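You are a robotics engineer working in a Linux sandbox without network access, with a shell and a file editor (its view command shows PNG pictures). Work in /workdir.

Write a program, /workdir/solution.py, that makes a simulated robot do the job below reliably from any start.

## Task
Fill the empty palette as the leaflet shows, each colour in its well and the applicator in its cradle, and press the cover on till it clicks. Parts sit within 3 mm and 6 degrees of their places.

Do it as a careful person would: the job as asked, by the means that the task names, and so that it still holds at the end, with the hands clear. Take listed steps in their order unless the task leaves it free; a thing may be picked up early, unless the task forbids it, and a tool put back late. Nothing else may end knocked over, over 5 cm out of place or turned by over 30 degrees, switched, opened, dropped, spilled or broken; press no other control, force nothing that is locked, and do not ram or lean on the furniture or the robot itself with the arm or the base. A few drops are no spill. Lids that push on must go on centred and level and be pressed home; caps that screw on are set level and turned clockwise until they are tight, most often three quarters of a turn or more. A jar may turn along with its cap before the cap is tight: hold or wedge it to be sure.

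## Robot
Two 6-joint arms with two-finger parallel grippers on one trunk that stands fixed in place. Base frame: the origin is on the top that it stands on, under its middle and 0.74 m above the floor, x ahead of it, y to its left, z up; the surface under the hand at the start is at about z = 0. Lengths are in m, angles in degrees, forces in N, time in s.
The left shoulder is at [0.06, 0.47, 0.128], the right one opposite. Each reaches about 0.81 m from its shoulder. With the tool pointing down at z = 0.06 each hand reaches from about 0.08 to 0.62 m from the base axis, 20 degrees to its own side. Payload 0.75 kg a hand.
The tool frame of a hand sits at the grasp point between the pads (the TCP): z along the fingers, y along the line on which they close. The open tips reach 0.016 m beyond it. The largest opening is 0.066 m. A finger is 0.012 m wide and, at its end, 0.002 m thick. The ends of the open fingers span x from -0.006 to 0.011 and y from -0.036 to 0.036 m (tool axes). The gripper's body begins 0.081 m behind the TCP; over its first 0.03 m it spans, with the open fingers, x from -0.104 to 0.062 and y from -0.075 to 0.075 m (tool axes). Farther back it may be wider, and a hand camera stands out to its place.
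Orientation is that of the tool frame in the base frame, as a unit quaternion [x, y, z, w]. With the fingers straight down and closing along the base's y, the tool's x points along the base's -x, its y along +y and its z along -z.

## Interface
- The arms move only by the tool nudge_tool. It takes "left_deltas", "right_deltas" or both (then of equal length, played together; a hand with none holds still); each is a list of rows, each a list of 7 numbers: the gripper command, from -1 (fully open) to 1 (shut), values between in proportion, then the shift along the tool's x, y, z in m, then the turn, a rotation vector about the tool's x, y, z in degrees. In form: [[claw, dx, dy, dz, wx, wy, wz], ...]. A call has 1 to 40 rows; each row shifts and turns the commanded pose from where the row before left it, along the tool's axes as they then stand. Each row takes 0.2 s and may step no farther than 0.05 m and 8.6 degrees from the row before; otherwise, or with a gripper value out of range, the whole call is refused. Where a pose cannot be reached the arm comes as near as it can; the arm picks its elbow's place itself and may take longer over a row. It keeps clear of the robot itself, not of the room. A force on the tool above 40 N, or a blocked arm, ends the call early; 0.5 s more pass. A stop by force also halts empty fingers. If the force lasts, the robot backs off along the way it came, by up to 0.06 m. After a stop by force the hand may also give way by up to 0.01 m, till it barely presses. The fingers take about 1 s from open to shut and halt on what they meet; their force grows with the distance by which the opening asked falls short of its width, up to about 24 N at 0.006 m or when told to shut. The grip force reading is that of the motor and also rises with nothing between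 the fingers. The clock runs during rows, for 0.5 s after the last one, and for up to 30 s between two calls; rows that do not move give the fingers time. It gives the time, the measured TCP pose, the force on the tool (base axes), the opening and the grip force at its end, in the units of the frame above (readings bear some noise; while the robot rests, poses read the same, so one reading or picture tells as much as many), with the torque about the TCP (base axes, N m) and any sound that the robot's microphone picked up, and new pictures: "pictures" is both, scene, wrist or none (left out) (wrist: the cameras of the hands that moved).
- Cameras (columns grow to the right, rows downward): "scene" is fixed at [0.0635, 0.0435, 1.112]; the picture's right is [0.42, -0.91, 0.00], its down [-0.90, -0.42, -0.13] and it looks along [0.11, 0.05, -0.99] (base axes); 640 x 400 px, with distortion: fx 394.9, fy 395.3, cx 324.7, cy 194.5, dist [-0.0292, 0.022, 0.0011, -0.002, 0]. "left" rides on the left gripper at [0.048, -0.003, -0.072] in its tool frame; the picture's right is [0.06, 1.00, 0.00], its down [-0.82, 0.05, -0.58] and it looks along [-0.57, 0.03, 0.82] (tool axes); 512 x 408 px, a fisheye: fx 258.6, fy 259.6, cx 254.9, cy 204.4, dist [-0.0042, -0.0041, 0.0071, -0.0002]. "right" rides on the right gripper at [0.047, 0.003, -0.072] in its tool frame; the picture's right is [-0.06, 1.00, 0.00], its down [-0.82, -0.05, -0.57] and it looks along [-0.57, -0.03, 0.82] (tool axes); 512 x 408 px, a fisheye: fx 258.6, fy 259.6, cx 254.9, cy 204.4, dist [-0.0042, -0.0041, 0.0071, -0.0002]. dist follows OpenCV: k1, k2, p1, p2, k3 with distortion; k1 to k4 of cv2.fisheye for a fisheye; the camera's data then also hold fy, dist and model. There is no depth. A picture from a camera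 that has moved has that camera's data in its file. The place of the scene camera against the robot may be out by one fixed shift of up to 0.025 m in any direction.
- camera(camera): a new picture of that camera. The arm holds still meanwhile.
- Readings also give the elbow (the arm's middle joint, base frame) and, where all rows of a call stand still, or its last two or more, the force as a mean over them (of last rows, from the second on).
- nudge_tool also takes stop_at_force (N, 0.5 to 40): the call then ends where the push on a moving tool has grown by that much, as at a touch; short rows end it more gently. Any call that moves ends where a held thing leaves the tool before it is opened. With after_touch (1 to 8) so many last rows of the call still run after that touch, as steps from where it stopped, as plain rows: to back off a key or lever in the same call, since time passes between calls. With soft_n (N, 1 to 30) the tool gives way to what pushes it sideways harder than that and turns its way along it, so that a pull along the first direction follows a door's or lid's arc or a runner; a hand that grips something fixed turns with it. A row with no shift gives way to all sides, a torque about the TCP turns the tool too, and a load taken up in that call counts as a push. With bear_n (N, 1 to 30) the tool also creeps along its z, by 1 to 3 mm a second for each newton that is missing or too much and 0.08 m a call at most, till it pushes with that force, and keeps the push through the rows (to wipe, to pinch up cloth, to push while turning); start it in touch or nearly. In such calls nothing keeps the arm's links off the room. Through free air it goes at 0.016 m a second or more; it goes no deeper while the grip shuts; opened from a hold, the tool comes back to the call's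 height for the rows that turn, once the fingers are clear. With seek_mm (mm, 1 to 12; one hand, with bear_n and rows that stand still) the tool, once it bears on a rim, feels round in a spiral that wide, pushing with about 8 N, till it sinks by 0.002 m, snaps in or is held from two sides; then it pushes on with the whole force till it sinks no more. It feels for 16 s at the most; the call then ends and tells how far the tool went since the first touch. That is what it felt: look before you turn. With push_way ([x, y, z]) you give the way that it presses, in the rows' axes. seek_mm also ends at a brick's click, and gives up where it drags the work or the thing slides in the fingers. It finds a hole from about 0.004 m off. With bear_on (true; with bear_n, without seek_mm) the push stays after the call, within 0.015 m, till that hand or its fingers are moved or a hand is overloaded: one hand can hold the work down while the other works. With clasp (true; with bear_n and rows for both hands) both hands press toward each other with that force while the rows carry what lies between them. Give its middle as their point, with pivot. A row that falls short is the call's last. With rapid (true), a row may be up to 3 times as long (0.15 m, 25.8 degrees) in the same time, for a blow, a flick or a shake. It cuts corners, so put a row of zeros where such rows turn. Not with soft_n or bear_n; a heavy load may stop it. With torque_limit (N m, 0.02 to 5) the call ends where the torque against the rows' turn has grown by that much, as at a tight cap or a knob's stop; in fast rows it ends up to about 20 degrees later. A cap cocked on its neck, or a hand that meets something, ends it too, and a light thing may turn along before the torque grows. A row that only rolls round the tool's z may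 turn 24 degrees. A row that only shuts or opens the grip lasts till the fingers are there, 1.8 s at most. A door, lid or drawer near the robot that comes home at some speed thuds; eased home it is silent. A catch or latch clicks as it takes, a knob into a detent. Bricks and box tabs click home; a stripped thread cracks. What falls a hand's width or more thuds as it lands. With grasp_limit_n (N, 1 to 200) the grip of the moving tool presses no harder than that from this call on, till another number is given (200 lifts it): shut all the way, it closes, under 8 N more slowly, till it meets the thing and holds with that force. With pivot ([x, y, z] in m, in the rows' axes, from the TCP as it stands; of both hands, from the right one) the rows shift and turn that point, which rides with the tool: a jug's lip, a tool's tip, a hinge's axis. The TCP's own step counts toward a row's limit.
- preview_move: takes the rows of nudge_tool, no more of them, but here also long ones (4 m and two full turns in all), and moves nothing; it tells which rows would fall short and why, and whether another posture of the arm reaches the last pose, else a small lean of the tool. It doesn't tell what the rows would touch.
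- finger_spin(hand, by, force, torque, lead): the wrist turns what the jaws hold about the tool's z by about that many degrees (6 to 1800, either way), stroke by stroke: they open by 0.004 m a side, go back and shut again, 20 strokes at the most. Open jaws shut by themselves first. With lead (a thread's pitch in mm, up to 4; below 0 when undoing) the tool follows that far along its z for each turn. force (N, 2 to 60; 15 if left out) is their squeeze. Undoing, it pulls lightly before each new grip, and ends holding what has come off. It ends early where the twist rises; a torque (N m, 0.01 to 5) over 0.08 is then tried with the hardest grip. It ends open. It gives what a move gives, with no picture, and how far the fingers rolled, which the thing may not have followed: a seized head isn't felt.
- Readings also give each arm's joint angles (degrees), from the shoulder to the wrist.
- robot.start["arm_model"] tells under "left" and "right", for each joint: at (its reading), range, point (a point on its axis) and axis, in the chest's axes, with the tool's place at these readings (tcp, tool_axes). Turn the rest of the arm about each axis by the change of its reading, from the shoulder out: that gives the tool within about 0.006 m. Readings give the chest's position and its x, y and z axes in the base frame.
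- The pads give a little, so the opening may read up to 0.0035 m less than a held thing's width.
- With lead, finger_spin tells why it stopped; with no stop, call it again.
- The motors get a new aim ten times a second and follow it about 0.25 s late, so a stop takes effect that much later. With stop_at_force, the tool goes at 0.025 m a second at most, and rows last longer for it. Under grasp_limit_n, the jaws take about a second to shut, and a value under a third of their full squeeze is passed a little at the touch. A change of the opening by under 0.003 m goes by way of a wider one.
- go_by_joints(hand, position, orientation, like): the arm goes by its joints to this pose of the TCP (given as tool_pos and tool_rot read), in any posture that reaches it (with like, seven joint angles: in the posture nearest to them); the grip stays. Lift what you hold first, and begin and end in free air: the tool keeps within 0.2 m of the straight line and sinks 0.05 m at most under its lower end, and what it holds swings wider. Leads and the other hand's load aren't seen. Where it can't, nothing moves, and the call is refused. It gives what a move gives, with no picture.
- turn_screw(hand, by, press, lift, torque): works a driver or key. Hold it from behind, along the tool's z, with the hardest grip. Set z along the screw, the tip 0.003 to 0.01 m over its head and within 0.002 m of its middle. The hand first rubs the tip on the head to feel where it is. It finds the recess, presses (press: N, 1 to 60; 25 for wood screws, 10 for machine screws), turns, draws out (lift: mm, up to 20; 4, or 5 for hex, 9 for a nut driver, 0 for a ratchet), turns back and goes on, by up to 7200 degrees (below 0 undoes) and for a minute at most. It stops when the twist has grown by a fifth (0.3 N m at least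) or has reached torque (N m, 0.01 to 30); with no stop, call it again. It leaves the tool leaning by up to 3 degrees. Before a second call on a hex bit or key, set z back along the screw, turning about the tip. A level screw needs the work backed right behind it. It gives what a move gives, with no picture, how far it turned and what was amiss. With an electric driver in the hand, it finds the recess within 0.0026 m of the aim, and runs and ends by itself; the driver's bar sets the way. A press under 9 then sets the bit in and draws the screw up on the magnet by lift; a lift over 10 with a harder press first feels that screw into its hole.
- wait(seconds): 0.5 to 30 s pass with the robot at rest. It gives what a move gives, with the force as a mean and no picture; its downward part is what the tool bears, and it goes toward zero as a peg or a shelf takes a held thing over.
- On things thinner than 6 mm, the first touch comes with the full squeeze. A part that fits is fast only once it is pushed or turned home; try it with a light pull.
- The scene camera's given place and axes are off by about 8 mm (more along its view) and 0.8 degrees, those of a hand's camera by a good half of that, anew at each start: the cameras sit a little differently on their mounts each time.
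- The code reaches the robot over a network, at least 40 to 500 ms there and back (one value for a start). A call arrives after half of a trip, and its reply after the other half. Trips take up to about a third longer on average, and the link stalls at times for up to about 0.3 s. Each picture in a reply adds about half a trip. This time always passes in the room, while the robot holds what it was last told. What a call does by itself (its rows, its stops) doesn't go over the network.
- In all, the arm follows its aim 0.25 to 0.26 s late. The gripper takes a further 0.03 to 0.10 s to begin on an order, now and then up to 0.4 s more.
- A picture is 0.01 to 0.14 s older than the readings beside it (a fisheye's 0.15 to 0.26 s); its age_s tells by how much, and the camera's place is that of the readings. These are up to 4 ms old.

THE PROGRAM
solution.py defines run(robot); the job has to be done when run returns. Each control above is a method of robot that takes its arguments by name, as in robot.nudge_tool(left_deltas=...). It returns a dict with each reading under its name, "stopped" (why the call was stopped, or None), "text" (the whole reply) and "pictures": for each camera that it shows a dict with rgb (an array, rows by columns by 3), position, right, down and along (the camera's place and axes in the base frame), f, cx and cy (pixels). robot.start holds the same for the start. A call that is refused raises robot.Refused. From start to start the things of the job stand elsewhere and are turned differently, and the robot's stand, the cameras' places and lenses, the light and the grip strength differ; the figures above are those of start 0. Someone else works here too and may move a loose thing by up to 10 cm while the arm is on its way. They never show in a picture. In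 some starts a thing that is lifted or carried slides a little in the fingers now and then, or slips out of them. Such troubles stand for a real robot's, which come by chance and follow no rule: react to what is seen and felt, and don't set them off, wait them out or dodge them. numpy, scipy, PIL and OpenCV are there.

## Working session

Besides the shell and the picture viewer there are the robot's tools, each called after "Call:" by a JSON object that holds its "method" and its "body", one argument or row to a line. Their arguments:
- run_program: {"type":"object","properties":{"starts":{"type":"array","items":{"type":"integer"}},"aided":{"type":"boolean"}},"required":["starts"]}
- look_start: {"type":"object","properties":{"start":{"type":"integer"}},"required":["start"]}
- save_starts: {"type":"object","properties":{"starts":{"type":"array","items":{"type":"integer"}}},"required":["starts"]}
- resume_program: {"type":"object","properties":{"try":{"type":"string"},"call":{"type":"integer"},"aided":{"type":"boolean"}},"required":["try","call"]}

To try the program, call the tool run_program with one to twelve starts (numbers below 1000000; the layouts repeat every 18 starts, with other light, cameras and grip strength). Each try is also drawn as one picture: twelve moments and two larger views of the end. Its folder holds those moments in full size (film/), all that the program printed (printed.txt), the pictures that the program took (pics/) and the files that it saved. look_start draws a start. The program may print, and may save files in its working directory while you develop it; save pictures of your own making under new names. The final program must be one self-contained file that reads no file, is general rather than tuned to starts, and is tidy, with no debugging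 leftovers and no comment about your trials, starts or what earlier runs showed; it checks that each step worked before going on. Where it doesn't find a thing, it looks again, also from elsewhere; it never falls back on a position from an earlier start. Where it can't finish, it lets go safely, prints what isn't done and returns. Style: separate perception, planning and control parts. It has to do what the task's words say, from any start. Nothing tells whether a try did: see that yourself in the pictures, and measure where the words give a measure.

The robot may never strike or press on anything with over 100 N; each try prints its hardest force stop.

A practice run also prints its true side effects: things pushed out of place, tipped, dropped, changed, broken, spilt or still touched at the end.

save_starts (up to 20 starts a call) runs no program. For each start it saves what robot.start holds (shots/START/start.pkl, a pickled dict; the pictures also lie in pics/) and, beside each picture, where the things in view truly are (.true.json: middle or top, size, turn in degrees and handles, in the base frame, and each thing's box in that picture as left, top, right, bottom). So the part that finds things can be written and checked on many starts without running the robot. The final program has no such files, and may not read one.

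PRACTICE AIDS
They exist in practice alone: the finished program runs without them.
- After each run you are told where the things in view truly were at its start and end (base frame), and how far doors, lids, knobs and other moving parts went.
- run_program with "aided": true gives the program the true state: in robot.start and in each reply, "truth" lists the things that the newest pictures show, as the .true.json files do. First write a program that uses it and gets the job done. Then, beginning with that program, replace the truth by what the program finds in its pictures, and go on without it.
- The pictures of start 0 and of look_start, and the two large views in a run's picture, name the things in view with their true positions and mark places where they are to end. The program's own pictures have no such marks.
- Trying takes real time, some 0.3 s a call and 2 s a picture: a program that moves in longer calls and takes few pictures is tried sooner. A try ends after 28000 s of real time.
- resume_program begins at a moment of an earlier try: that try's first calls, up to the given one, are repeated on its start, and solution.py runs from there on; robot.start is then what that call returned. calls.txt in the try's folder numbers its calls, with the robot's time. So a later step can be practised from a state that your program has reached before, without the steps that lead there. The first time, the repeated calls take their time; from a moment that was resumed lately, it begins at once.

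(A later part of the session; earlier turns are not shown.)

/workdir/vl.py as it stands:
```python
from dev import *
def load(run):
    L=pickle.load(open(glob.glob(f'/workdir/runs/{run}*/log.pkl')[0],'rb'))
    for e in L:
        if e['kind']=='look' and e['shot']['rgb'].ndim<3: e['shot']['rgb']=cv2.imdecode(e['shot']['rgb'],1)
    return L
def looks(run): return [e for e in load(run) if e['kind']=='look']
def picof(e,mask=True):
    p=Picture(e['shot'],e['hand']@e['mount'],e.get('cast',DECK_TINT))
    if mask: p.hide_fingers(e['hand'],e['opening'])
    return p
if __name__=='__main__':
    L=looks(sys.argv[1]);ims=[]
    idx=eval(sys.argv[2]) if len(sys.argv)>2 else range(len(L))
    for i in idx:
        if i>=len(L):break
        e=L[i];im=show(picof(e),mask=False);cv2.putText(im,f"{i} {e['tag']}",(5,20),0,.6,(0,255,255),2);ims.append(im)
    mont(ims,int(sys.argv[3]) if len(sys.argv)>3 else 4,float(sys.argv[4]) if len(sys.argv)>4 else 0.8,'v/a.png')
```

```bash
cd /workdir; ls src src_v2; wc -l src/*.py; cat q1.py; grep -n "TableMap" -r src/
```

```text
src:
a_head.py
b_see.py
b_sf.py
b_t.py
b_u.py
b_v.py
c_model.py
c_table.py
c_tparts.py
d_plan.py
e_control.py
f_job.py

src_v2:
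a_head.py
b_see.py
b_sf.py
b_t.py
b_u.py
b_v.py
c_model.py
c_table.py
c_tparts.py
d_plan.py
e_control.py
f_job.py
   223 src/a_head.py
   137 src/b_see.py
   272 src/b_sf.py
    83 src/b_t.py
    88 src/b_u.py
   113 src/b_v.py
   174 src/c_model.py
   232 src/c_table.py
   265 src/c_tparts.py
   316 src/d_plan.py
   140 src/e_control.py
   408 src/f_job.py
  2451 total
from vl import *
class K: pass
f=lambda q:None if q is None else ((q[:3,3]*1e3).round().astype(int).tolist(),round(np.degrees(wrap(heading(q[:3,0]),np.pi))))
for run in ('030_start9','030_start6','030_start0','030_start2','021_start102','021_start104'):
    L=looks(run)
    for i,e in enumerate(L):
        if not(L[i-1]['tag'].startswith('find_palette<survey') and not e['tag'].startswith('find_palette') and i>40): continue
        tr=[x for l in L[:i] for x in l['truth'] or [] if x['name']=='clear palette cover'][-1]
        k=K();k.palette=flat(*e['state'][:3]);t=Table(k);P=[picof(x) for x in L[i-16:i]];o=[]
        for z in (.006,.02):
            TableMap.FRAME=flat(.34,0,0,z);c=TableMap(P).cover();o+=[f(c),c is not None and f(t.place_cover(P,level(c,t.floor(c[:3,3]))))]
        print(run,i,'true',tr['centre'],tr['yaw'],tr['tilt'],*o)
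src/b_u.py:6:class TableMap:
src/c_table.py:71:        chart = TableMap(pictures)
```

```bash
cd /workdir; cat src/b_t.py src/b_u.py src/c_table.py
```

```text
# ----------------------------------------------------------------------------------------------
# Perception: applicator and cover
# ----------------------------------------------------------------------------------------------

def find_handles(picture, around, reach):
    """Level poses of all that looks like the applicator's pink handle, at the height of around."""
    step = 0.0005 + reach / 400
    image, valid, points = picture.chart(rigid(None, around), (reach, reach), step)
    if not valid.any():
        return []
    pink = cv2.GaussianBlur(picture.cast[1] - tint(image)[..., 1], (0, 0), 0.7)
    patches = cv2.morphologyEx(((pink > 0.11) & valid).astype(np.uint8), cv2.MORPH_CLOSE, np.ones((3, 3)))
    count, labels, stats, _ = cv2.connectedComponentsWithStats(patches)
    poses = []
    for label in range(1, count):
        if not 3e-4 < stats[label, cv2.CC_STAT_AREA] * step ** 2 < 1.5e-3:
            continue
        patch = labels == label
        patch &= pink > 0.5 * np.percentile(pink[patch], 70)
        middle = points[patch].mean(0)
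        body = points[patch] - middle
        way, across, _ = np.linalg.svd(body, full_matrices=False)[2]
        ends = np.percentile(body @ way, [1, 99])
        whole = valid[cv2.dilate(patch.astype(np.uint8), np.ones((5, 5))) > 0].all()
        if whole and np.std(body @ across) < 0.004 and abs(np.ptp(ends) / HANDLE_LENGTH - 1) < 0.15:
            pose = flat(*(middle + ends.mean() * way)[:2], heading(way), around[2])
            poses.append(pose @ flat(slide_of_handle(picture, pose) or 0.0, 0, 0))
    return poses


def slide_of_handle(picture, pose):
    """How far the applicator has slid along its length from pose, or None if its ends do not show."""
    places = np.arange(-0.065, 0.065, 0.0004)
    colours = picture.colours(carry(pose, np.outer(places, [1, 0, 0]) + APPLICATOR_RADIUS * UP))
    pink = np.convolve(picture.cast[1] - tint(colours)[:, 1] > 0.11, np.ones(7), "same") > 3
    if not pink.any() or abs(np.ptp(places[pink]) - HANDLE_LENGTH) > 0.008:
        return None
    return places[pink][[0, -1]].mean()


def fit_cover(picture, guess, spread, reaches):
    """The cover's pose near guess, or None. Its gold frame is a band that is warmer than both its sides.

    spread tells how far it may have shifted and turned about its knob, reaches how far to search in
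    each pass. The last pass goes by the band's inner edge alone, which is the sharper one.
    """
    half, knob = PALETTE_HALF - COVER_WALL, rigid(None, KNOB_MIDDLE * UP)
    outline = rectangle(half, 0.004)
    outline = outline[np.min(np.abs(outline[:, :2]) / half, 1) < 0.85]
    normals = np.sign(outline) * (np.abs(outline) > [*(half - 1e-6), 1])
    offsets = np.sum(outline * normals, 1)
    warmth, pose = tint(picture.rgb)[..., 0], guess
    for reach in reaches:
        heights = FRAME_HEIGHT * (normals @ carry(inv(pose), picture.eye) > offsets)
        inner = outline + heights[:, None] * UP
        outer = outline + (FRAME_HEIGHT - heights[:, None]) * UP + COVER_WALL * normals
        slides = np.linspace(-reach, reach, 61)[:, None] * normals[:, None]
        pixels = picture.pixels(carry(pose, np.stack([inner, outer])[:, :, None] + slides))
        blur = 30 * max(0.1, 0.001 / reach)
        rise, fall = blur * gaussian_filter1d(sample(warmth, pixels), blur, order=1, mode="nearest")
        shows = picture.shows(pixels).all(0)
        score = shows * (rise if reach == reaches[-1] else np.minimum(rise, -fall) + 0.3 * (rise - fall))
        seen, best = shows[:, 15:-15].all(1), score.argmax(1)
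        valid = seen & (score.max(1) > 0.015) & (0 < best) & (best < 60)
        if valid.sum() < 25:
            return None
        rays = picture.rays(pixels[0, valid, best[valid]])

        def misfit(x):
            met = meet_plane(pose @ knob @ twist(x) @ inv(knob), picture.eye, rays, heights[valid])
            return np.sum(met * normals[valid, :2], 1) - offsets[valid]

        x, error, _ = robust_fit(misfit, spread, np.geomspace(reach / 2, max(reach / 10, 0.0005), 5))
        pose = pose @ knob @ twist(x) @ inv(knob)
    fitting = normals[valid][np.abs(error) < 0.0015]
    return pose if len(fitting) > 0.6 * seen.sum() and np.abs(fitting[:, :2]).sum(0).min() >= 6 else None


def spot_cover(picture, rough):
    """The cover's pose if it lies within a few centimetres of rough, else None."""
    pose = fit_cover(picture, rough, [0.03, 0.03, 0.01, 0.03, 0.03, 0.2], (0.03, 0.012, 0.004))
    return pose if pose is not None and -0.008 < pose[2, 3] < 0.028 else None

# ----------------------------------------------------------------------------------------------
# Perception: the table as a whole, and the leaflet
# ----------------------------------------------------------------------------------------------

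class TableMap:
    """The warmth of the table top, pieced together from pictures."""
    STEP, FRAME, HALF = 0.002, flat(0.34, 0, 0, 0.006), (0.40, 0.60)

    def __init__(self, pictures):
        total, weights = 0.0, 1e-3
        for picture in pictures:
            image, valid, points = picture.chart(self.FRAME, self.HALF, self.STEP)
            weight = valid / norm(points - picture.eye, axis=2) ** 6
            total, weights = total + weight * (tint(image)[..., 0] - picture.cast[0]), weights + weight
        self.warmth = np.where(weights > 1, total / weights, np.nan).astype(np.float32)

    @staticmethod
    def border(outside):
        return outside(2) - outside(-2)

    @staticmethod
    def band(outside):
        return 0.7 * (outside(0) - np.maximum(outside(8), outside(-8)))

    def match(self, half, yaws, outline, allowed, sides=(1, 1, 1, 1)):
        """The pose of the rectangle whose edges look most like outline, or None.

        outline rates the warmth across an edge, given as a function of the cells outside it.
        sides weighs its edges at +x, -x, +y and -y; allowed tells where its middle may be.
        """
        x, y = np.meshgrid(*[np.arange(-0.62, 0.62, self.STEP)] * 2)
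        grid = np.stack([x, y, 0 * x], -1)
        reach = np.round(np.array(half) / self.STEP).astype(int)
        best, best_score = None, 0.4
        for yaw in np.radians(yaws):
            points = carry(self.FRAME @ flat(0, 0, yaw), grid)
            cells = (points[..., :2] - self.FRAME[:2, 3] + self.HALF) / self.STEP
            turned = cv2.remap(self.warmth, cells.astype(np.float32), None, cv2.INTER_LINEAR, borderValue=np.nan)
            score = 0.0
            for weight, (axis, way) in zip(sides, ((1, 1), (1, -1), (0, 1), (0, -1))):
                rating = np.nan_to_num(outline(lambda cells: np.roll(turned, -cells * way, axis)))
                size = (1, 2 * reach[1] + 1) if axis else (2 * reach[0] + 1, 1)
                edge = cv2.blur(np.tanh(rating / 0.12), size)
                score = score + weight / sum(sides) * np.roll(edge, -way * reach[1 - axis], axis)
            score = score * allowed(points)
            place = np.unravel_index(score.argmax(), score.shape)
            if score[place] > best_score:
                best, best_score = flat(*points[place][:2], yaw), score[place]
        return best

    def pan_tray(self):
        return self.match(PAN_TRAY_HALF, np.arange(-45, 45, 2), self.border, lambda p: p[..., 1] > 0)

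    def cover_tray(self):
        return self.match(COVER_TRAY_HALF, np.arange(0, 180, 3), self.border, lambda p: p[..., 1] < -0.1)

    def cover(self):
        return self.match(PALETTE_HALF - COVER_WALL / 2, np.arange(0, 180, 3), self.band, lambda p: 1)

    def leaflet(self):
        """The leaflet's pose: the origin in the middle of its front edge, x pointing behind it."""
        depth = 0.012
        pose = self.match((depth, LEAFLET_HALF), np.arange(-20, 20.1, 1), self.border,
                          lambda p: p[..., 0] > 0.45, (0, 4, 1, 1))
        return None if pose is None else pose @ flat(-depth, 0, 0)


def read_leaflet(picture, leaflet):
    """The shade for each well, from the leaflet's drawing of the palette from above, or None."""
    step, rise = 0.0005, unit(np.array([LEAFLET_LEAN, 0, 1]))
    face = leaflet @ rigid(np.c_[[0, -1, 0], rise, np.cross([0, -1, 0], rise)])
    drawing = face @ rigid(None, DRAWING_MIDDLE)
    image, valid, points = picture.chart(drawing, (0.06, 0.05), step)
    rings = roundness(image, valid, DRAWING_SCALE * PAN_RADIUS / step)
    shifts = np.array(list(product(np.arange(-0.009, 0.009, step), repeat=2)))
    dots = DRAWING_SCALE * WELLS[:, :2] + shifts[:, None]
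    scores = sample(rings, (dots + (0.06, 0.05)) / step)
    best = scores.sum(1).argmax()
    drawing = drawing @ flat(*shifts[best], 0)
    colours = picture.colours(carry(drawing, DRAWING_SCALE * (WELLS[:, None] + 0.006 * ring(8))))
    deck = in_view(picture.colours(carry(drawing, DRAWING_SCALE * BETWEEN_WELLS)))
    if np.isnan(colours).any() or np.median(scores[best]) < 0.01:
        return None
    looks = (tint(np.median(colours, 1)) - tint(np.median(deck, 0))) * PRINT_GAIN + PRINT_OFFSET
    costs = np.array([shade_costs(np.r_[look, 0.05], blur=1.5) for look in looks])
    wells, shades = linear_sum_assignment(costs)
    return [list(SHADES)[shade] for shade in shades] if costs[wells, shades].max() < 8 else None

# ----------------------------------------------------------------------------------------------
# Perception: what is known of the things on the table
# ----------------------------------------------------------------------------------------------

# The table is searched for a fallen pan in squares of this size.
TILE = 0.03
TABLE_TILES = grid(TILE, 10, 18) + [0.33, 0, 0]


class Pan:
    """A loose pan and the sightings of it."""

    def __init__(self, top, sightings):
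        self.top, self.sightings, self.misses = top, sightings, 0
        self.closeness = 0.0

    @property
    def look(self):
        weights = [(0.2 if disc.clipped else 1) * disc.support / max(norm(disc.centre - disc.eye), 0.25) ** 3
                   for disc in self.sightings]
        return np.average([disc.look for disc in self.sightings], 0, weights)

    def resembles(self, disc):
        return norm((disc.look - self.look) * [1, 2, 0.6, 0]) < 0.3 + 0.15 * norm(self.look[:2])

    def add(self, disc, top):
        closeness = norm(top - disc.eye) ** -6
        self.closeness = closeness + 0.5 * self.closeness
        self.top = self.top + (top - self.top) * closeness / self.closeness
        self.top[2] = top[2]
        self.sightings.append(disc)
        self.misses = 0


class Table:
    """Where the things lie, as the pictures so far have shown."""

    def __init__(self, calibration):
        self.calibration = calibration
        self.trays, self.pans = [], []
        self.leaflet = self.cover = self.applicator = None
        self.contents = [None] * len(WELLS)

    @property
    def palette(self):
        return self.calibration.palette

    @property
    def filled(self):
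        return np.array([shade is not None for shade in self.contents])

    def see_palette(self, view, held=None, search=False):
        """The palette's pose in this view and the information in it, or None.

        held are points that outline what the hand holds. Without search the palette is only
        looked for where it was last seen.
        """
        picture, tuned = self.calibration.picture(view), self.calibration.tuned
        if held is not None:
            picture.hide(held, 3)
        fit = fit_palette(picture, self.palette, self.filled) if view.side in tuned else None
        if fit and norm(gap(fit[0], self.palette) * [1, 1, 0, 0, 0, 0.1]) > 0.008:
            fit = fit_palette(picture, fit[0], self.filled, whole=True)
        if not fit and search:
            fit = find_palette(picture, self.filled, self.palette if tuned else None)
        return fit

    def take_survey(self, pictures):
        """Take in pictures that together show the whole table."""
        chart = TableMap(pictures)
        self.trays = [(pose, half) for pose, half in
                      ((chart.pan_tray(), PAN_TRAY_HALF), (chart.cover_tray(), COVER_TRAY_HALF)) if pose is not None]
        leaflet, cover = chart.leaflet(), chart.cover()
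        self.leaflet = self.leaflet if leaflet is None else leaflet
        self.cover = None if cover is None else self.place_cover(pictures, level(cover, self.floor(cover[:3, 3])))
        self.applicator = None
        for picture in pictures:
            self.take_pans(picture)
        sightings = [(norm(pose[:3, 3] - picture.eye), pose) for picture in pictures
                     for pose in self.applicators(picture, picture.eye, 1.3 * picture.eye[2])]
        if sightings:
            self.applicator = min(sightings, key=lambda sighting: sighting[0])[1]

    @staticmethod
    def place_cover(pictures, rough):
        """The cover's pose from the pictures near it; the map misplaces it where it lies high."""
        fits = [spot_cover(picture, rough) for picture in pictures if distances(picture.eye, rough[:3, 3]) < 0.2]
        changes = [gap(fit, rough) for fit in fits if fit is not None]
        if len(changes) < 2:
            return rough
        change = np.median(changes, 0)
        return shifted(rough @ flat(0, 0, change[5]), change[:3])

    def floor(self, point):
        """The height of what a thing at this point rests on."""
        if beyond(self.palette, PALETTE_HALF, point) < 0:
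            return DECK_Z
        return TRAY_FLOOR if any(beyond(pose, half, point) < 0 for pose, half in self.trays) else 0.0

    def tops(self):
        """The middles of the tops of all pans, loose or seated."""
        return np.vstack([*(pan.top for pan in self.pans), carry(self.palette, WELLS[self.filled] + SEATED_TOP * UP)])

    def pan_top(self, disc):
        """The middle of the top of the pan that this disc shows."""
        seated = at_height(disc.eye, disc.centre, SEATED_TOP)
        if norm(carry(self.palette, WELLS + SEATED_TOP * UP) - seated, axis=1).min() < 0.002:
            return seated
        return at_height(disc.eye, disc.centre, self.floor(disc.centre) + PAN_HEIGHT)

    def in_sight(self, eye, point):
        """Whether nothing tall stands at point or between it and eye."""
        return point[0] > -0.05 and self.room(along(point, eye, np.linspace(0, 0.7, 30)), cover=False) > 0.003

    def may_be_pan(self, disc, discs):
        if disc.dark and any(other.dark and 0 < norm(other.centre - disc.centre) < 0.068 for other in discs):
            return False
        if self.cover is not None and beyond(self.cover, PALETTE_HALF, disc.centre) < 0:
            return False
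        if beyond(self.palette, PALETTE_HALF, disc.centre) < 0 and norm(disc.centre - disc.eye) > 0.26:
            return False
        apart = norm(carry(self.palette, WELLS)[:, :2] - at_height(disc.eye, disc.centre, 0.015)[:2], axis=1)
        if apart.min() < 0.012 and (self.filled[apart.argmin()] or disc.dark and apart.min() < 0.008):
            return False
        return self.in_sight(disc.eye, disc.centre) and shade_costs(disc.look).min() < 11

    def take_pans(self, picture):
        """Bring the list of loose pans up to date with a picture."""
        discs = find_discs(picture)
        discs = [disc for disc in discs if self.may_be_pan(disc, discs)]
        for pan in list(self.pans):
            away = norm(pan.top - picture.eye)
            near = [disc for disc in discs
                    if norm(self.pan_top(disc) - pan.top) < 0.022 and pan.resembles(disc)]
            in_plain_view = (away < 1.5 * picture.eye[2] and self.in_sight(picture.eye, pan.top)
                             and picture.shows(picture.pixels(pan.top + 0.02 * ring(8))).all())
            disc = near[0] if near else measure_disc(picture, pan.top) if in_plain_view else None
            if near or disc and disc.support > 0.5 and pan.resembles(disc) and norm(disc.centre - pan.top) < 0.012:
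                pan.add(disc, self.pan_top(disc))
                discs = [other for other in discs if other not in near]
            elif in_plain_view:
                pan.misses += 2 if away < 0.2 else 1
                if pan.misses >= 2:
                    self.pans.remove(pan)
        for disc in discs:
            self.pans.append(Pan(self.pan_top(disc), []))
            self.pans[-1].add(disc, self.pan_top(disc))

    def pan_of(self, shade):
        """The loose pan of this shade, or None; each shade is given to one pan at the most."""
        if not self.pans:
            return None
        wanted = [name not in self.contents for name in SHADES]
        costs = np.array([shade_costs(pan.look) + 2 / len(pan.sightings) for pan in self.pans])
        costs = np.where(wanted, np.minimum(costs, 10), 10)
        for pan, index in zip(*linear_sum_assignment(costs)):
            if list(SHADES)[index] == shade and costs[pan, index] < 10:
                return self.pans[pan]
        return None

    def applicators(self, picture, around, reach):
        """Poses of what the picture shows like the applicator, resting on whatever is there."""
        poses = find_handles(picture, [*around[:2], self.floor(around) + APPLICATOR_RADIUS], reach)
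        for pose in poses:
            pose[:3, 3] = at_height(picture.eye, pose[:3, 3], self.floor(pose[:3, 3]) + APPLICATOR_RADIUS)
        return [pose for pose in poses if self.in_sight(picture.eye, pose[:3, 3])]

    def lowest_floor(self, point):
        """The least height at which a pan around this point may touch down."""
        return FLOOR_Z if beyond(self.palette, PALETTE_HALF, point) < -0.012 else 0.0

    def blocked_wells(self, pictures):
        """Points over the wells that should be empty but do not show their dark floor."""
        places = []
        for floor in carry(self.palette, WELLS[~self.filled] + FLOOR_Z * UP):
            looks = [look for picture in pictures if unit(picture.eye - floor)[2] > 0.6
                     and (look := disc_look(picture, rigid(None, floor))) is not None]
            if looks and np.median(looks, 0)[2] > -0.6:
                places.append(floor + 0.011 * UP)
        return places

    def fallen_pans(self, pictures, tiles, others):
        """The middles of what looks like a pan lying any way round, the likeliest first.

        tiles are the middles of the squares to be searched, others the places of pans that do not count.
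        """
        wells = [carry(self.palette, well + radius * ring(24) + z * UP) for well, full in zip(WELLS, self.filled)
                 for radius, z in ((WELL_RADIUS, DECK_Z), (POWDER_RADIUS, SEATED_TOP if full else FLOOR_Z))]
        edges, axes, found = [Edges(picture, wells) for picture in pictures], all_axes(), []
        for tile, z in product(tiles, np.arange(0.006, 0.031, 0.004)):
            middles, floor = tile + grid(TILE / 9, 4, 4) + z * UP, self.lowest_floor(tile)
            middles = middles[distances(middles, others) > 0.018]
            resting = np.abs(z - self.floor(tile) - resting_height(axes)) < 0.009
            if len(middles) and resting.any() and tile[0] > 0.02 and self.room([tile]) > -0.01:
                score, middle, axis = best_lie(edges, middles, axes[resting], floor)
                if score > 0.04:
                    found.append(distinct_lie(edges, middle, axis, floor))
        return [middle for _, middle in sorted(found, key=lambda lie: -lie[0])
                if self.room([middle * [1, 1, 0]]) > 0.006 and distances(middle, others) > 0.015]

    def headroom(self, points, edges):
        """How high these points stay over the table and over the edges of low things."""
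        near = norm(points[:, None, :2] - edges[:, :2], axis=2) < 0.03
        return np.min(points[:, 2] - (near * edges[:, 2]).max(1))

    def room(self, points, cover=True):
        """The least distance from these points to the tall things: leaflet, posts, walls and cover."""
        points = np.asarray(points)
        rooms = [WALL_Y - np.abs(points[:, 1])]
        for x, y, radius, height in POSTS:
            rooms.append(np.maximum(norm(points[:, :2] - (x, y), axis=1) - radius, points[:, 2] - height))
        if self.leaflet is not None:
            x, y, z = carry(inv(self.leaflet), points).T
            rooms.append(np.max([(LEAFLET_LEAN * z - x) / np.hypot(1, LEAFLET_LEAN),
                                 np.abs(y) - LEAFLET_HALF, z - LEAFLET_HEIGHT], 0))
        if cover and self.cover is not None:
            above = points[:, 2] - self.cover[2, 3]
            rooms.append(np.maximum(beyond(self.cover, PALETTE_HALF, points), above - COVER_HEIGHT))
            rooms.append(np.maximum(beyond(self.cover, (0, 0), points) - KNOB_RADIUS, above - KNOB_TOP))
        return np.min(rooms)

    def low_edges(self, but):
        """Points along the upper edges of the low things, leaving out the one that lies at but."""
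        applicator = rectangle((APPLICATOR_LENGTH / 2, APPLICATOR_RADIUS)) + APPLICATOR_RADIUS * UP
        things = [(rigid(None, top), PAN_RADIUS * ring(24)) for top in self.tops()]
        things += [(self.applicator, applicator), (self.cover, rectangle(PALETTE_HALF) + COVER_HEIGHT * UP)]
        edges = [carry(pose, outline) for pose, outline in things
                 if pose is not None and norm(pose[:2, 3] - but[:2]) > 0.005]
        edges += [carry(pose, rectangle(half - inset) + TRAY_RIM * UP)
                  for pose, half in self.trays for inset in (0, RIM_WIDTH)]
        return np.vstack([*edges, carry(self.palette, rectangle(PALETTE_HALF) + DECK_Z * UP)])
```

```bash
cd /workdir; cat src/f_job.py
```

```text
# ----------------------------------------------------------------------------------------------
# The job
# ----------------------------------------------------------------------------------------------

TRIES = 12
# Heights and headings (degrees, against the arm's) from which to look for what is not where it was.
PALETTE_LOOKOUTS = [(0.11, 0), (0.13, -50), (0.13, 50), (0.17, 0)]
PART_LOOKOUTS = [(0.15, 0), (0.15, -70), (0.15, 70)]


@dataclass
class Load:
    """A part in a hand: its pose in the hand's frame, and where it was taken from."""
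    part: Part
    grip: Grip
    in_hand: np.ndarray
    origin: np.ndarray
    misses: int = 0

    def hand_for(self, pose):
        return pose @ inv(self.in_hand)


class Job:
    def __init__(self, robot):
        self.calibration = Calibration(robot.start)
        self.table = Table(self.calibration)
        self.planner = Planner(self.table)
        self.arms = {side: Arm(robot, side, self.calibration) for side in SIDES}
        self.arm, self.load = self.arms["left"], None
        self.surveys = 0
        self.todo = ["the pans", "the applicator", "the cover"]

    def do(self):
        self.persist(self.survey)
        shades = self.persist(self.read_leaflet)
        parts = [PanPart(self.table, well, shade) for well, shade in enumerate(shades)]
        parts += [ApplicatorPart(self.table), CoverPart(self.table)]
        self.todo = [part.name for part in parts]
        for part in parts:
            for arm in self.arms.values():
                arm.sounds.clear()
            self.persist(self.install, part)
            self.todo.remove(part.name)

    def persist(self, step, *arguments):
        """Try a step until it works."""
        for tries_left in reversed(range(TRIES)):
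            try:
                self.recover()
                return step(*arguments)
            except Setback as setback:
                print(f"Setback: {setback}")
                if not tries_left:
                    raise

    # Moving and looking

    def use(self, side):
        """Make this the working arm; the other one gets out of its way."""
        if side != self.arm.side:
            self.park()
            self.arm = self.arms[side]

    def park(self):
        self.arm.follow(self.route(high_pose(*REST[self.arm.side])))

    def route(self, goal):
        load = [self.load.part.outline(self.load.in_hand)] if self.load else []
        return self.planner.route(self.arm.side, self.arm.joints, goal, load)

    def view_from(self, goal):
        view = self.arm.view(self.route(goal))
        self.check_load()
        return view

    def see_palette(self, view, search=False):
        """The palette's pose for the hand that took this view, or None; tunes the arm on it."""
        fit = self.table.see_palette(view, self.hidden_by_load(), search)
        return self.calibration.observe(view, *fit) if fit else None

    def hidden_by_load(self):
        return self.load.part.hides(self.arm.hand @ self.load.in_hand) if self.load else None

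    def survey(self):
        """Look the whole table over, tune the arms on the palette and note where all things lie."""
        views, repeat, self.surveys = {}, self.surveys, self.surveys + 1
        for side in SIDES:
            self.use(side)
            self.arm.set_opening(FULL_OPENING)
            views[side] = [self.view_from(pose) for pose in self.planner.survey(side, repeat)]
            if side not in self.calibration.tuned and not self.calibration.take_mount(views[side]):
                raise Setback(f"the {side} fingers do not show in their camera")
        if not [view for side in SIDES for view in views[side] if self.see_palette(view, True) is not None]:
            raise Setback("the palette does not show")
        for side in reversed(SIDES):
            self.use(side)
            close = [self.find_palette([(0.11, -50), (0.13, -20), (0.16, 0)]),
                     self.find_palette([(0.085, 50), (0.12, 30), (0.16, 0)])]
            self.calibration.take_cast(views[side] + close)
            views[side] += close
        pictures = [self.calibration.picture(view) for side in SIDES for view in views[side]]
        self.table.take_survey(pictures)
        return pictures

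    def find_palette(self, ways):
        """Look for the palette around where it was; gives the view that shows it."""
        for pose in self.planner.lookouts(self.arm.side, self.table.palette[:3, 3], ways):
            view = self.view_from(pose)
            if self.see_palette(view, search=True) is not None:
                return view
        raise Setback("the palette is not found")

    def regain_palette(self):
        """Find the palette after it has moved; if need be with empty hands, which hide less of it."""
        try:
            self.find_palette(PALETTE_LOOKOUTS)
        except Setback:
            if self.load:
                self.put_back()
            self.survey()

    def read_leaflet(self):
        if self.table.leaflet is not None:
            self.use("right")
            for pose in self.planner.reading_poses():
                shades = read_leaflet(self.calibration.picture(self.view_from(pose)), self.table.leaflet)
                if shades:
                    return shades
        self.survey()
        raise Setback("the leaflet cannot be read")

    def search(self, part, around):
        """Look for a part that is not where it was: first nearby, then everywhere."""
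        self.arm.set_opening(FULL_OPENING)
        for pose in self.planner.lookouts(self.arm.side, around, PART_LOOKOUTS):
            if part.spot(self.calibration.picture(self.view_from(pose))) is not None:
                return
        self.survey()

    def close_ups(self, place):
        """Pictures of a place from close by and from several sides."""
        self.use(self.planner.nearer_side(place))
        self.arm.set_opening(FULL_OPENING)
        views = [self.view_from(pose) for pose in self.planner.close_ups(self.arm.side, place)]
        for view in views:
            self.see_palette(view)
        return [self.calibration.picture(view) for view in views]

    def examine(self, stray, places):
        """Look closely at one place after the other; tells whether the fallen pan is at one of them."""
        for place in places:
            stray.searched.append(place)
            if stray.recognise(self.close_ups(place), place):
                return True
        return False

    def find_stray(self, stray):
        """Find a fallen pan where it fell, else nearby, else anywhere; tells whether that worked."""
        around = stray.middle
        pictures = self.close_ups(around)
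        if stray.recognise(pictures, around):
            return True
        for pose in self.planner.lookouts(self.arm.side, around, PART_LOOKOUTS):
            pictures.append(self.calibration.picture(self.view_from(pose)))
            self.table.take_pans(pictures[-1])
        return (self.examine(stray, stray.likely_places(pictures, around * [1, 1, 0] + grid(TILE, 4, 4))[:3])
                or self.examine(stray, stray.likely_places(self.survey(), TABLE_TILES)[:5]))

    # Handling

    def retrieve(self, part):
        """Stand a fallen pan upright again."""
        stray = part.stray
        if self.load:
            self.put_back()
        for _ in range(5):
            if not self.find_stray(stray):
                part.stray = None
                raise Setback(f"{part.name} is not found")
            if stray.axis[2] > 0.98:
                part.stray = None
                part.note_loose(rigid(None, stray.middle + PAN_HEIGHT / 2 * UP))
                return
            move = self.planner.righting(stray, self.arm.side)
            if move is None:
                raise Setback(f"no hand can stand {part.name} upright")
            self.pick(stray, stray.pose(), move.grip)
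            self.set_down(move.spot)
        raise Setback(f"{part.name} does not come to lie upright")

    def install(self, part):
        """Bring a part to its seat, by way of spots on the table where one grip will not do."""
        if self.has_clicked(part):
            return
        if isinstance(part, PanPart) and not self.load:
            part.note_try()
        if part.stray:
            self.retrieve(part)
        for _ in range(4):
            load = self.load
            source = self.arm.hand @ load.in_hand if load else part.pose()
            if source is None:
                self.survey()
                raise Setback(f"{part.name} is not found")
            plan = self.planner.relay if load and load.misses >= 3 else self.planner.move
            move = plan(part, source, load and load.grip, self.arm.side)
            if move is None:
                if load:
                    self.put_back()
                else:
                    self.survey()
                raise Setback(f"no hand can bring {part.name} to its place")
            if not load:
                self.pick(part, source, move.grip)
            if move.spot is None:
                self.seat(move.spin)
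                return
            self.set_down(move.spot @ flat(0, 0, move.spin))
        raise Setback(f"{part.name} does not get to its place")

    def has_clicked(self, part):
        return isinstance(part, CoverPart) and any(arm.heard("snap") for arm in self.arms.values())

    def sight(self, part, expected, grip):
        """Come down over a part, looking twice on the way; gives its pose as this hand will meet it."""
        arm, (high, low) = self.arm, part.pick_looks
        arm.set_opening(FULL_OPENING)
        lookout = self.planner.stepped_back(arm.side, grip.hand(expected), high)
        first = self.calibration.picture(self.view_from(lookout))
        spotted = part.spot(first)
        rough = None if spotted is None or far_apart(spotted, expected) else part.refine(first, spotted)
        if rough is not None:
            arm.set_opening(part.openings[0])
            above = [shifted(grip.hand(rough), height * UP) for height in ((high + low) / 2, low)]
            second = self.calibration.picture(arm.view(arm.path(*above)))
            pose = part.refine(second, rough)
            if pose is not None and not far_apart(pose, rough):
                return rigid(pose[:3, :3], triangulate(first.eye, rough[:3, 3], second.eye, pose[:3, 3]))
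        if isinstance(part, CoverPart):
            self.survey()
        elif spotted is None:
            self.search(part, expected[:3, 3])
        raise Setback(f"{part.name} is not where it was")

    def pick(self, part, expected, grip):
        self.use(grip.side)
        arm = self.arm
        self.planner.failed_hands.append(grip.hand(expected))
        pose = self.sight(part, expected, grip)
        hand = grip.hand(pose)
        arm.go(hand, within=0.0015, tries=3)
        if norm(gap(hand, arm.hand)[:3]) > 0.004:
            raise Setback(f"the fingers do not get down to {part.name}")
        arm.close(part.squeeze)
        in_hand = inv(arm.hand) @ pose
        in_hand[1, 3] = 0.0
        self.load = Load(part, grip, in_hand, pose)
        part.note_taken()
        self.check_load()
        arm.rise(0.022)
        self.check_load()
        self.planner.failed_hands.pop()

    def holds_load(self):
        return abs(self.arm.opening - self.load.part.width) < 0.004

    def check_load(self):
        if self.load and not self.holds_load():
            raise Setback(f"{self.load.part.name} is not in the fingers")

    def see_load(self, view):
        """Note how the part sits in the fingers by now."""
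        load, hand = self.load, self.arm.hand
        picture = self.calibration.picture(view, fingers_hidden=isinstance(load.part, CoverPart))
        pose = load.part.refine_held(picture, hand @ load.in_hand)
        if pose is not None:
            load.in_hand = inv(hand) @ pose

    def seat(self, spin):
        """Put the part in hand into its place in the palette, and check it."""
        arm, load, part = self.arm, self.load, self.load.part
        load.misses += 1
        place = part.place @ flat(0, 0, spin)
        seat = self.table.palette @ place
        for height in part.place_looks:
            above = shifted(load.hand_for(seat), height * UP)
            view = self.view_from(above) if height == part.place_looks[0] else arm.view(arm.path(above, step=0.01))
            self.check_load()
            self.see_load(view)
            palette = self.see_palette(view)
            if palette is None or norm(gap(palette @ place, seat)[:2]) > 0.012:
                self.planner.failed_hands.append(above)
                self.regain_palette()
                raise Setback("the palette is not where it was")
            seat = palette @ place
        hand = load.hand_for(seat)
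        arm.go(shifted(hand, height * UP), within=0.001)
        if isinstance(part, CoverPart):
            self.press_cover(hand)
            self.let_go(part.note_seated)
        else:
            self.press_in(hand)
            self.leave_seated(place, hand)

    def press_in(self, hand):
        self.arm.lower(shifted(hand, -0.002 * UP))
        if self.arm.hand[2, 3] > hand[2, 3] + 0.009:
            raise Setback(f"{self.load.part.name} does not go in")

    def press_cover(self, hand):
        """Land the cover squarely on the palette, then press it until it clicks."""
        arm = self.arm
        for _ in range(4):
            arm.lower(hand)
            error = gap(hand, arm.hand)
            if arm.heard("snap") or norm(error[:2]) + PALETTE_HALF[1] * abs(error[5]) < 0.0024:
                break
            arm.go(shifted(hand, 0.012 * UP), within=0.001)
        else:
            raise Setback("the cover does not land squarely")
        for _ in range(5):
            if not arm.heard("snap"):
                arm.push(0.004)
        if not arm.heard("snap"):
            raise Setback("the cover does not click")
        arm.push(0.003)

    def let_go(self, note):
        arm, part = self.arm, self.load.part
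        self.load = None
        note()
        arm.open(part.openings[1])
        arm.rise(0.025)

    def inspect(self, part, place):
        """How the part sits against its place, or None; looks from more sides while in doubt."""
        self.arm.set_opening(FULL_OPENING)
        pictures, pose = [], None
        for lookout in self.planner.inspections(self.arm.side, self.arm.hand, (self.table.palette @ place)[:3, 3]):
            view = self.view_from(lookout)
            palette = self.see_palette(view)
            if palette is not None:
                pictures.append(self.calibration.picture(view))
                pictures[-1].pose = inv(palette @ place) @ pictures[-1].pose
                pose = part.see_seated(pictures)
                if pose is not None and part.misfit(pose) < 0.35 * len(pictures):
                    break
        return pose

    def leave_seated(self, place, hand):
        """Let go of the part in its place; unless it is then seen to sit there, it counts as loose."""
        part, pose = self.load.part, None
        try:
            self.let_go(part.note_seated)
            pose = self.inspect(part, place)
            if pose is None:
                self.regain_palette()
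                pose = self.inspect(part, place)
            if pose is None or part.misfit(pose) > 1:
                raise Setback(f"{part.name} does not sit in its place")
        except Setback:
            self.planner.failed_hands.append(hand)
            part.note_loose(self.table.palette @ place @ (np.eye(4) if pose is None else pose))
            raise

    def set_down(self, pose):
        """Stand the part in hand on the table."""
        arm, load = self.arm, self.load
        self.see_load(self.view_from(shifted(load.hand_for(pose), 0.03 * UP)))
        arm.go(shifted(load.hand_for(pose), 0.008 * UP), within=0.003)
        arm.lower(shifted(load.hand_for(pose), -0.003 * UP))
        self.let_go(lambda: load.part.note_loose(load.part.resting(arm.hand @ load.in_hand)))

    def put_back(self):
        self.set_down(self.load.origin)

    def recover(self):
        """Note a part that has left the fingers or has clicked on, and lift the hand clear."""
        arm, load = self.arm, self.load
        if load and self.has_clicked(load.part):
            self.let_go(load.part.note_seated)
        elif load and not self.holds_load():
            self.load = None
            load.part.note_dropped(arm.hand @ load.in_hand)
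            arm.open(max(load.part.openings[1], arm.opening + 0.006))
        if arm.hand[2, 3] < 0.055:
            arm.rise(0.065 - arm.hand[2, 3])

    def finish(self):
        """Leave the hands empty and clear of the things."""
        if self.load:
            self.put_back()
        self.arm.set_opening(FULL_OPENING)
        self.park()


def run(robot):
    job = Job(robot)
    try:
        job.do()
    except (Setback, robot.Refused) as trouble:
        print(f"Giving up ({trouble}). Not done: {', '.join(job.todo)}.")
    try:
        job.persist(job.finish)
    except (Setback, robot.Refused) as trouble:
        print(f"The hand could not be withdrawn ({trouble}).")
```

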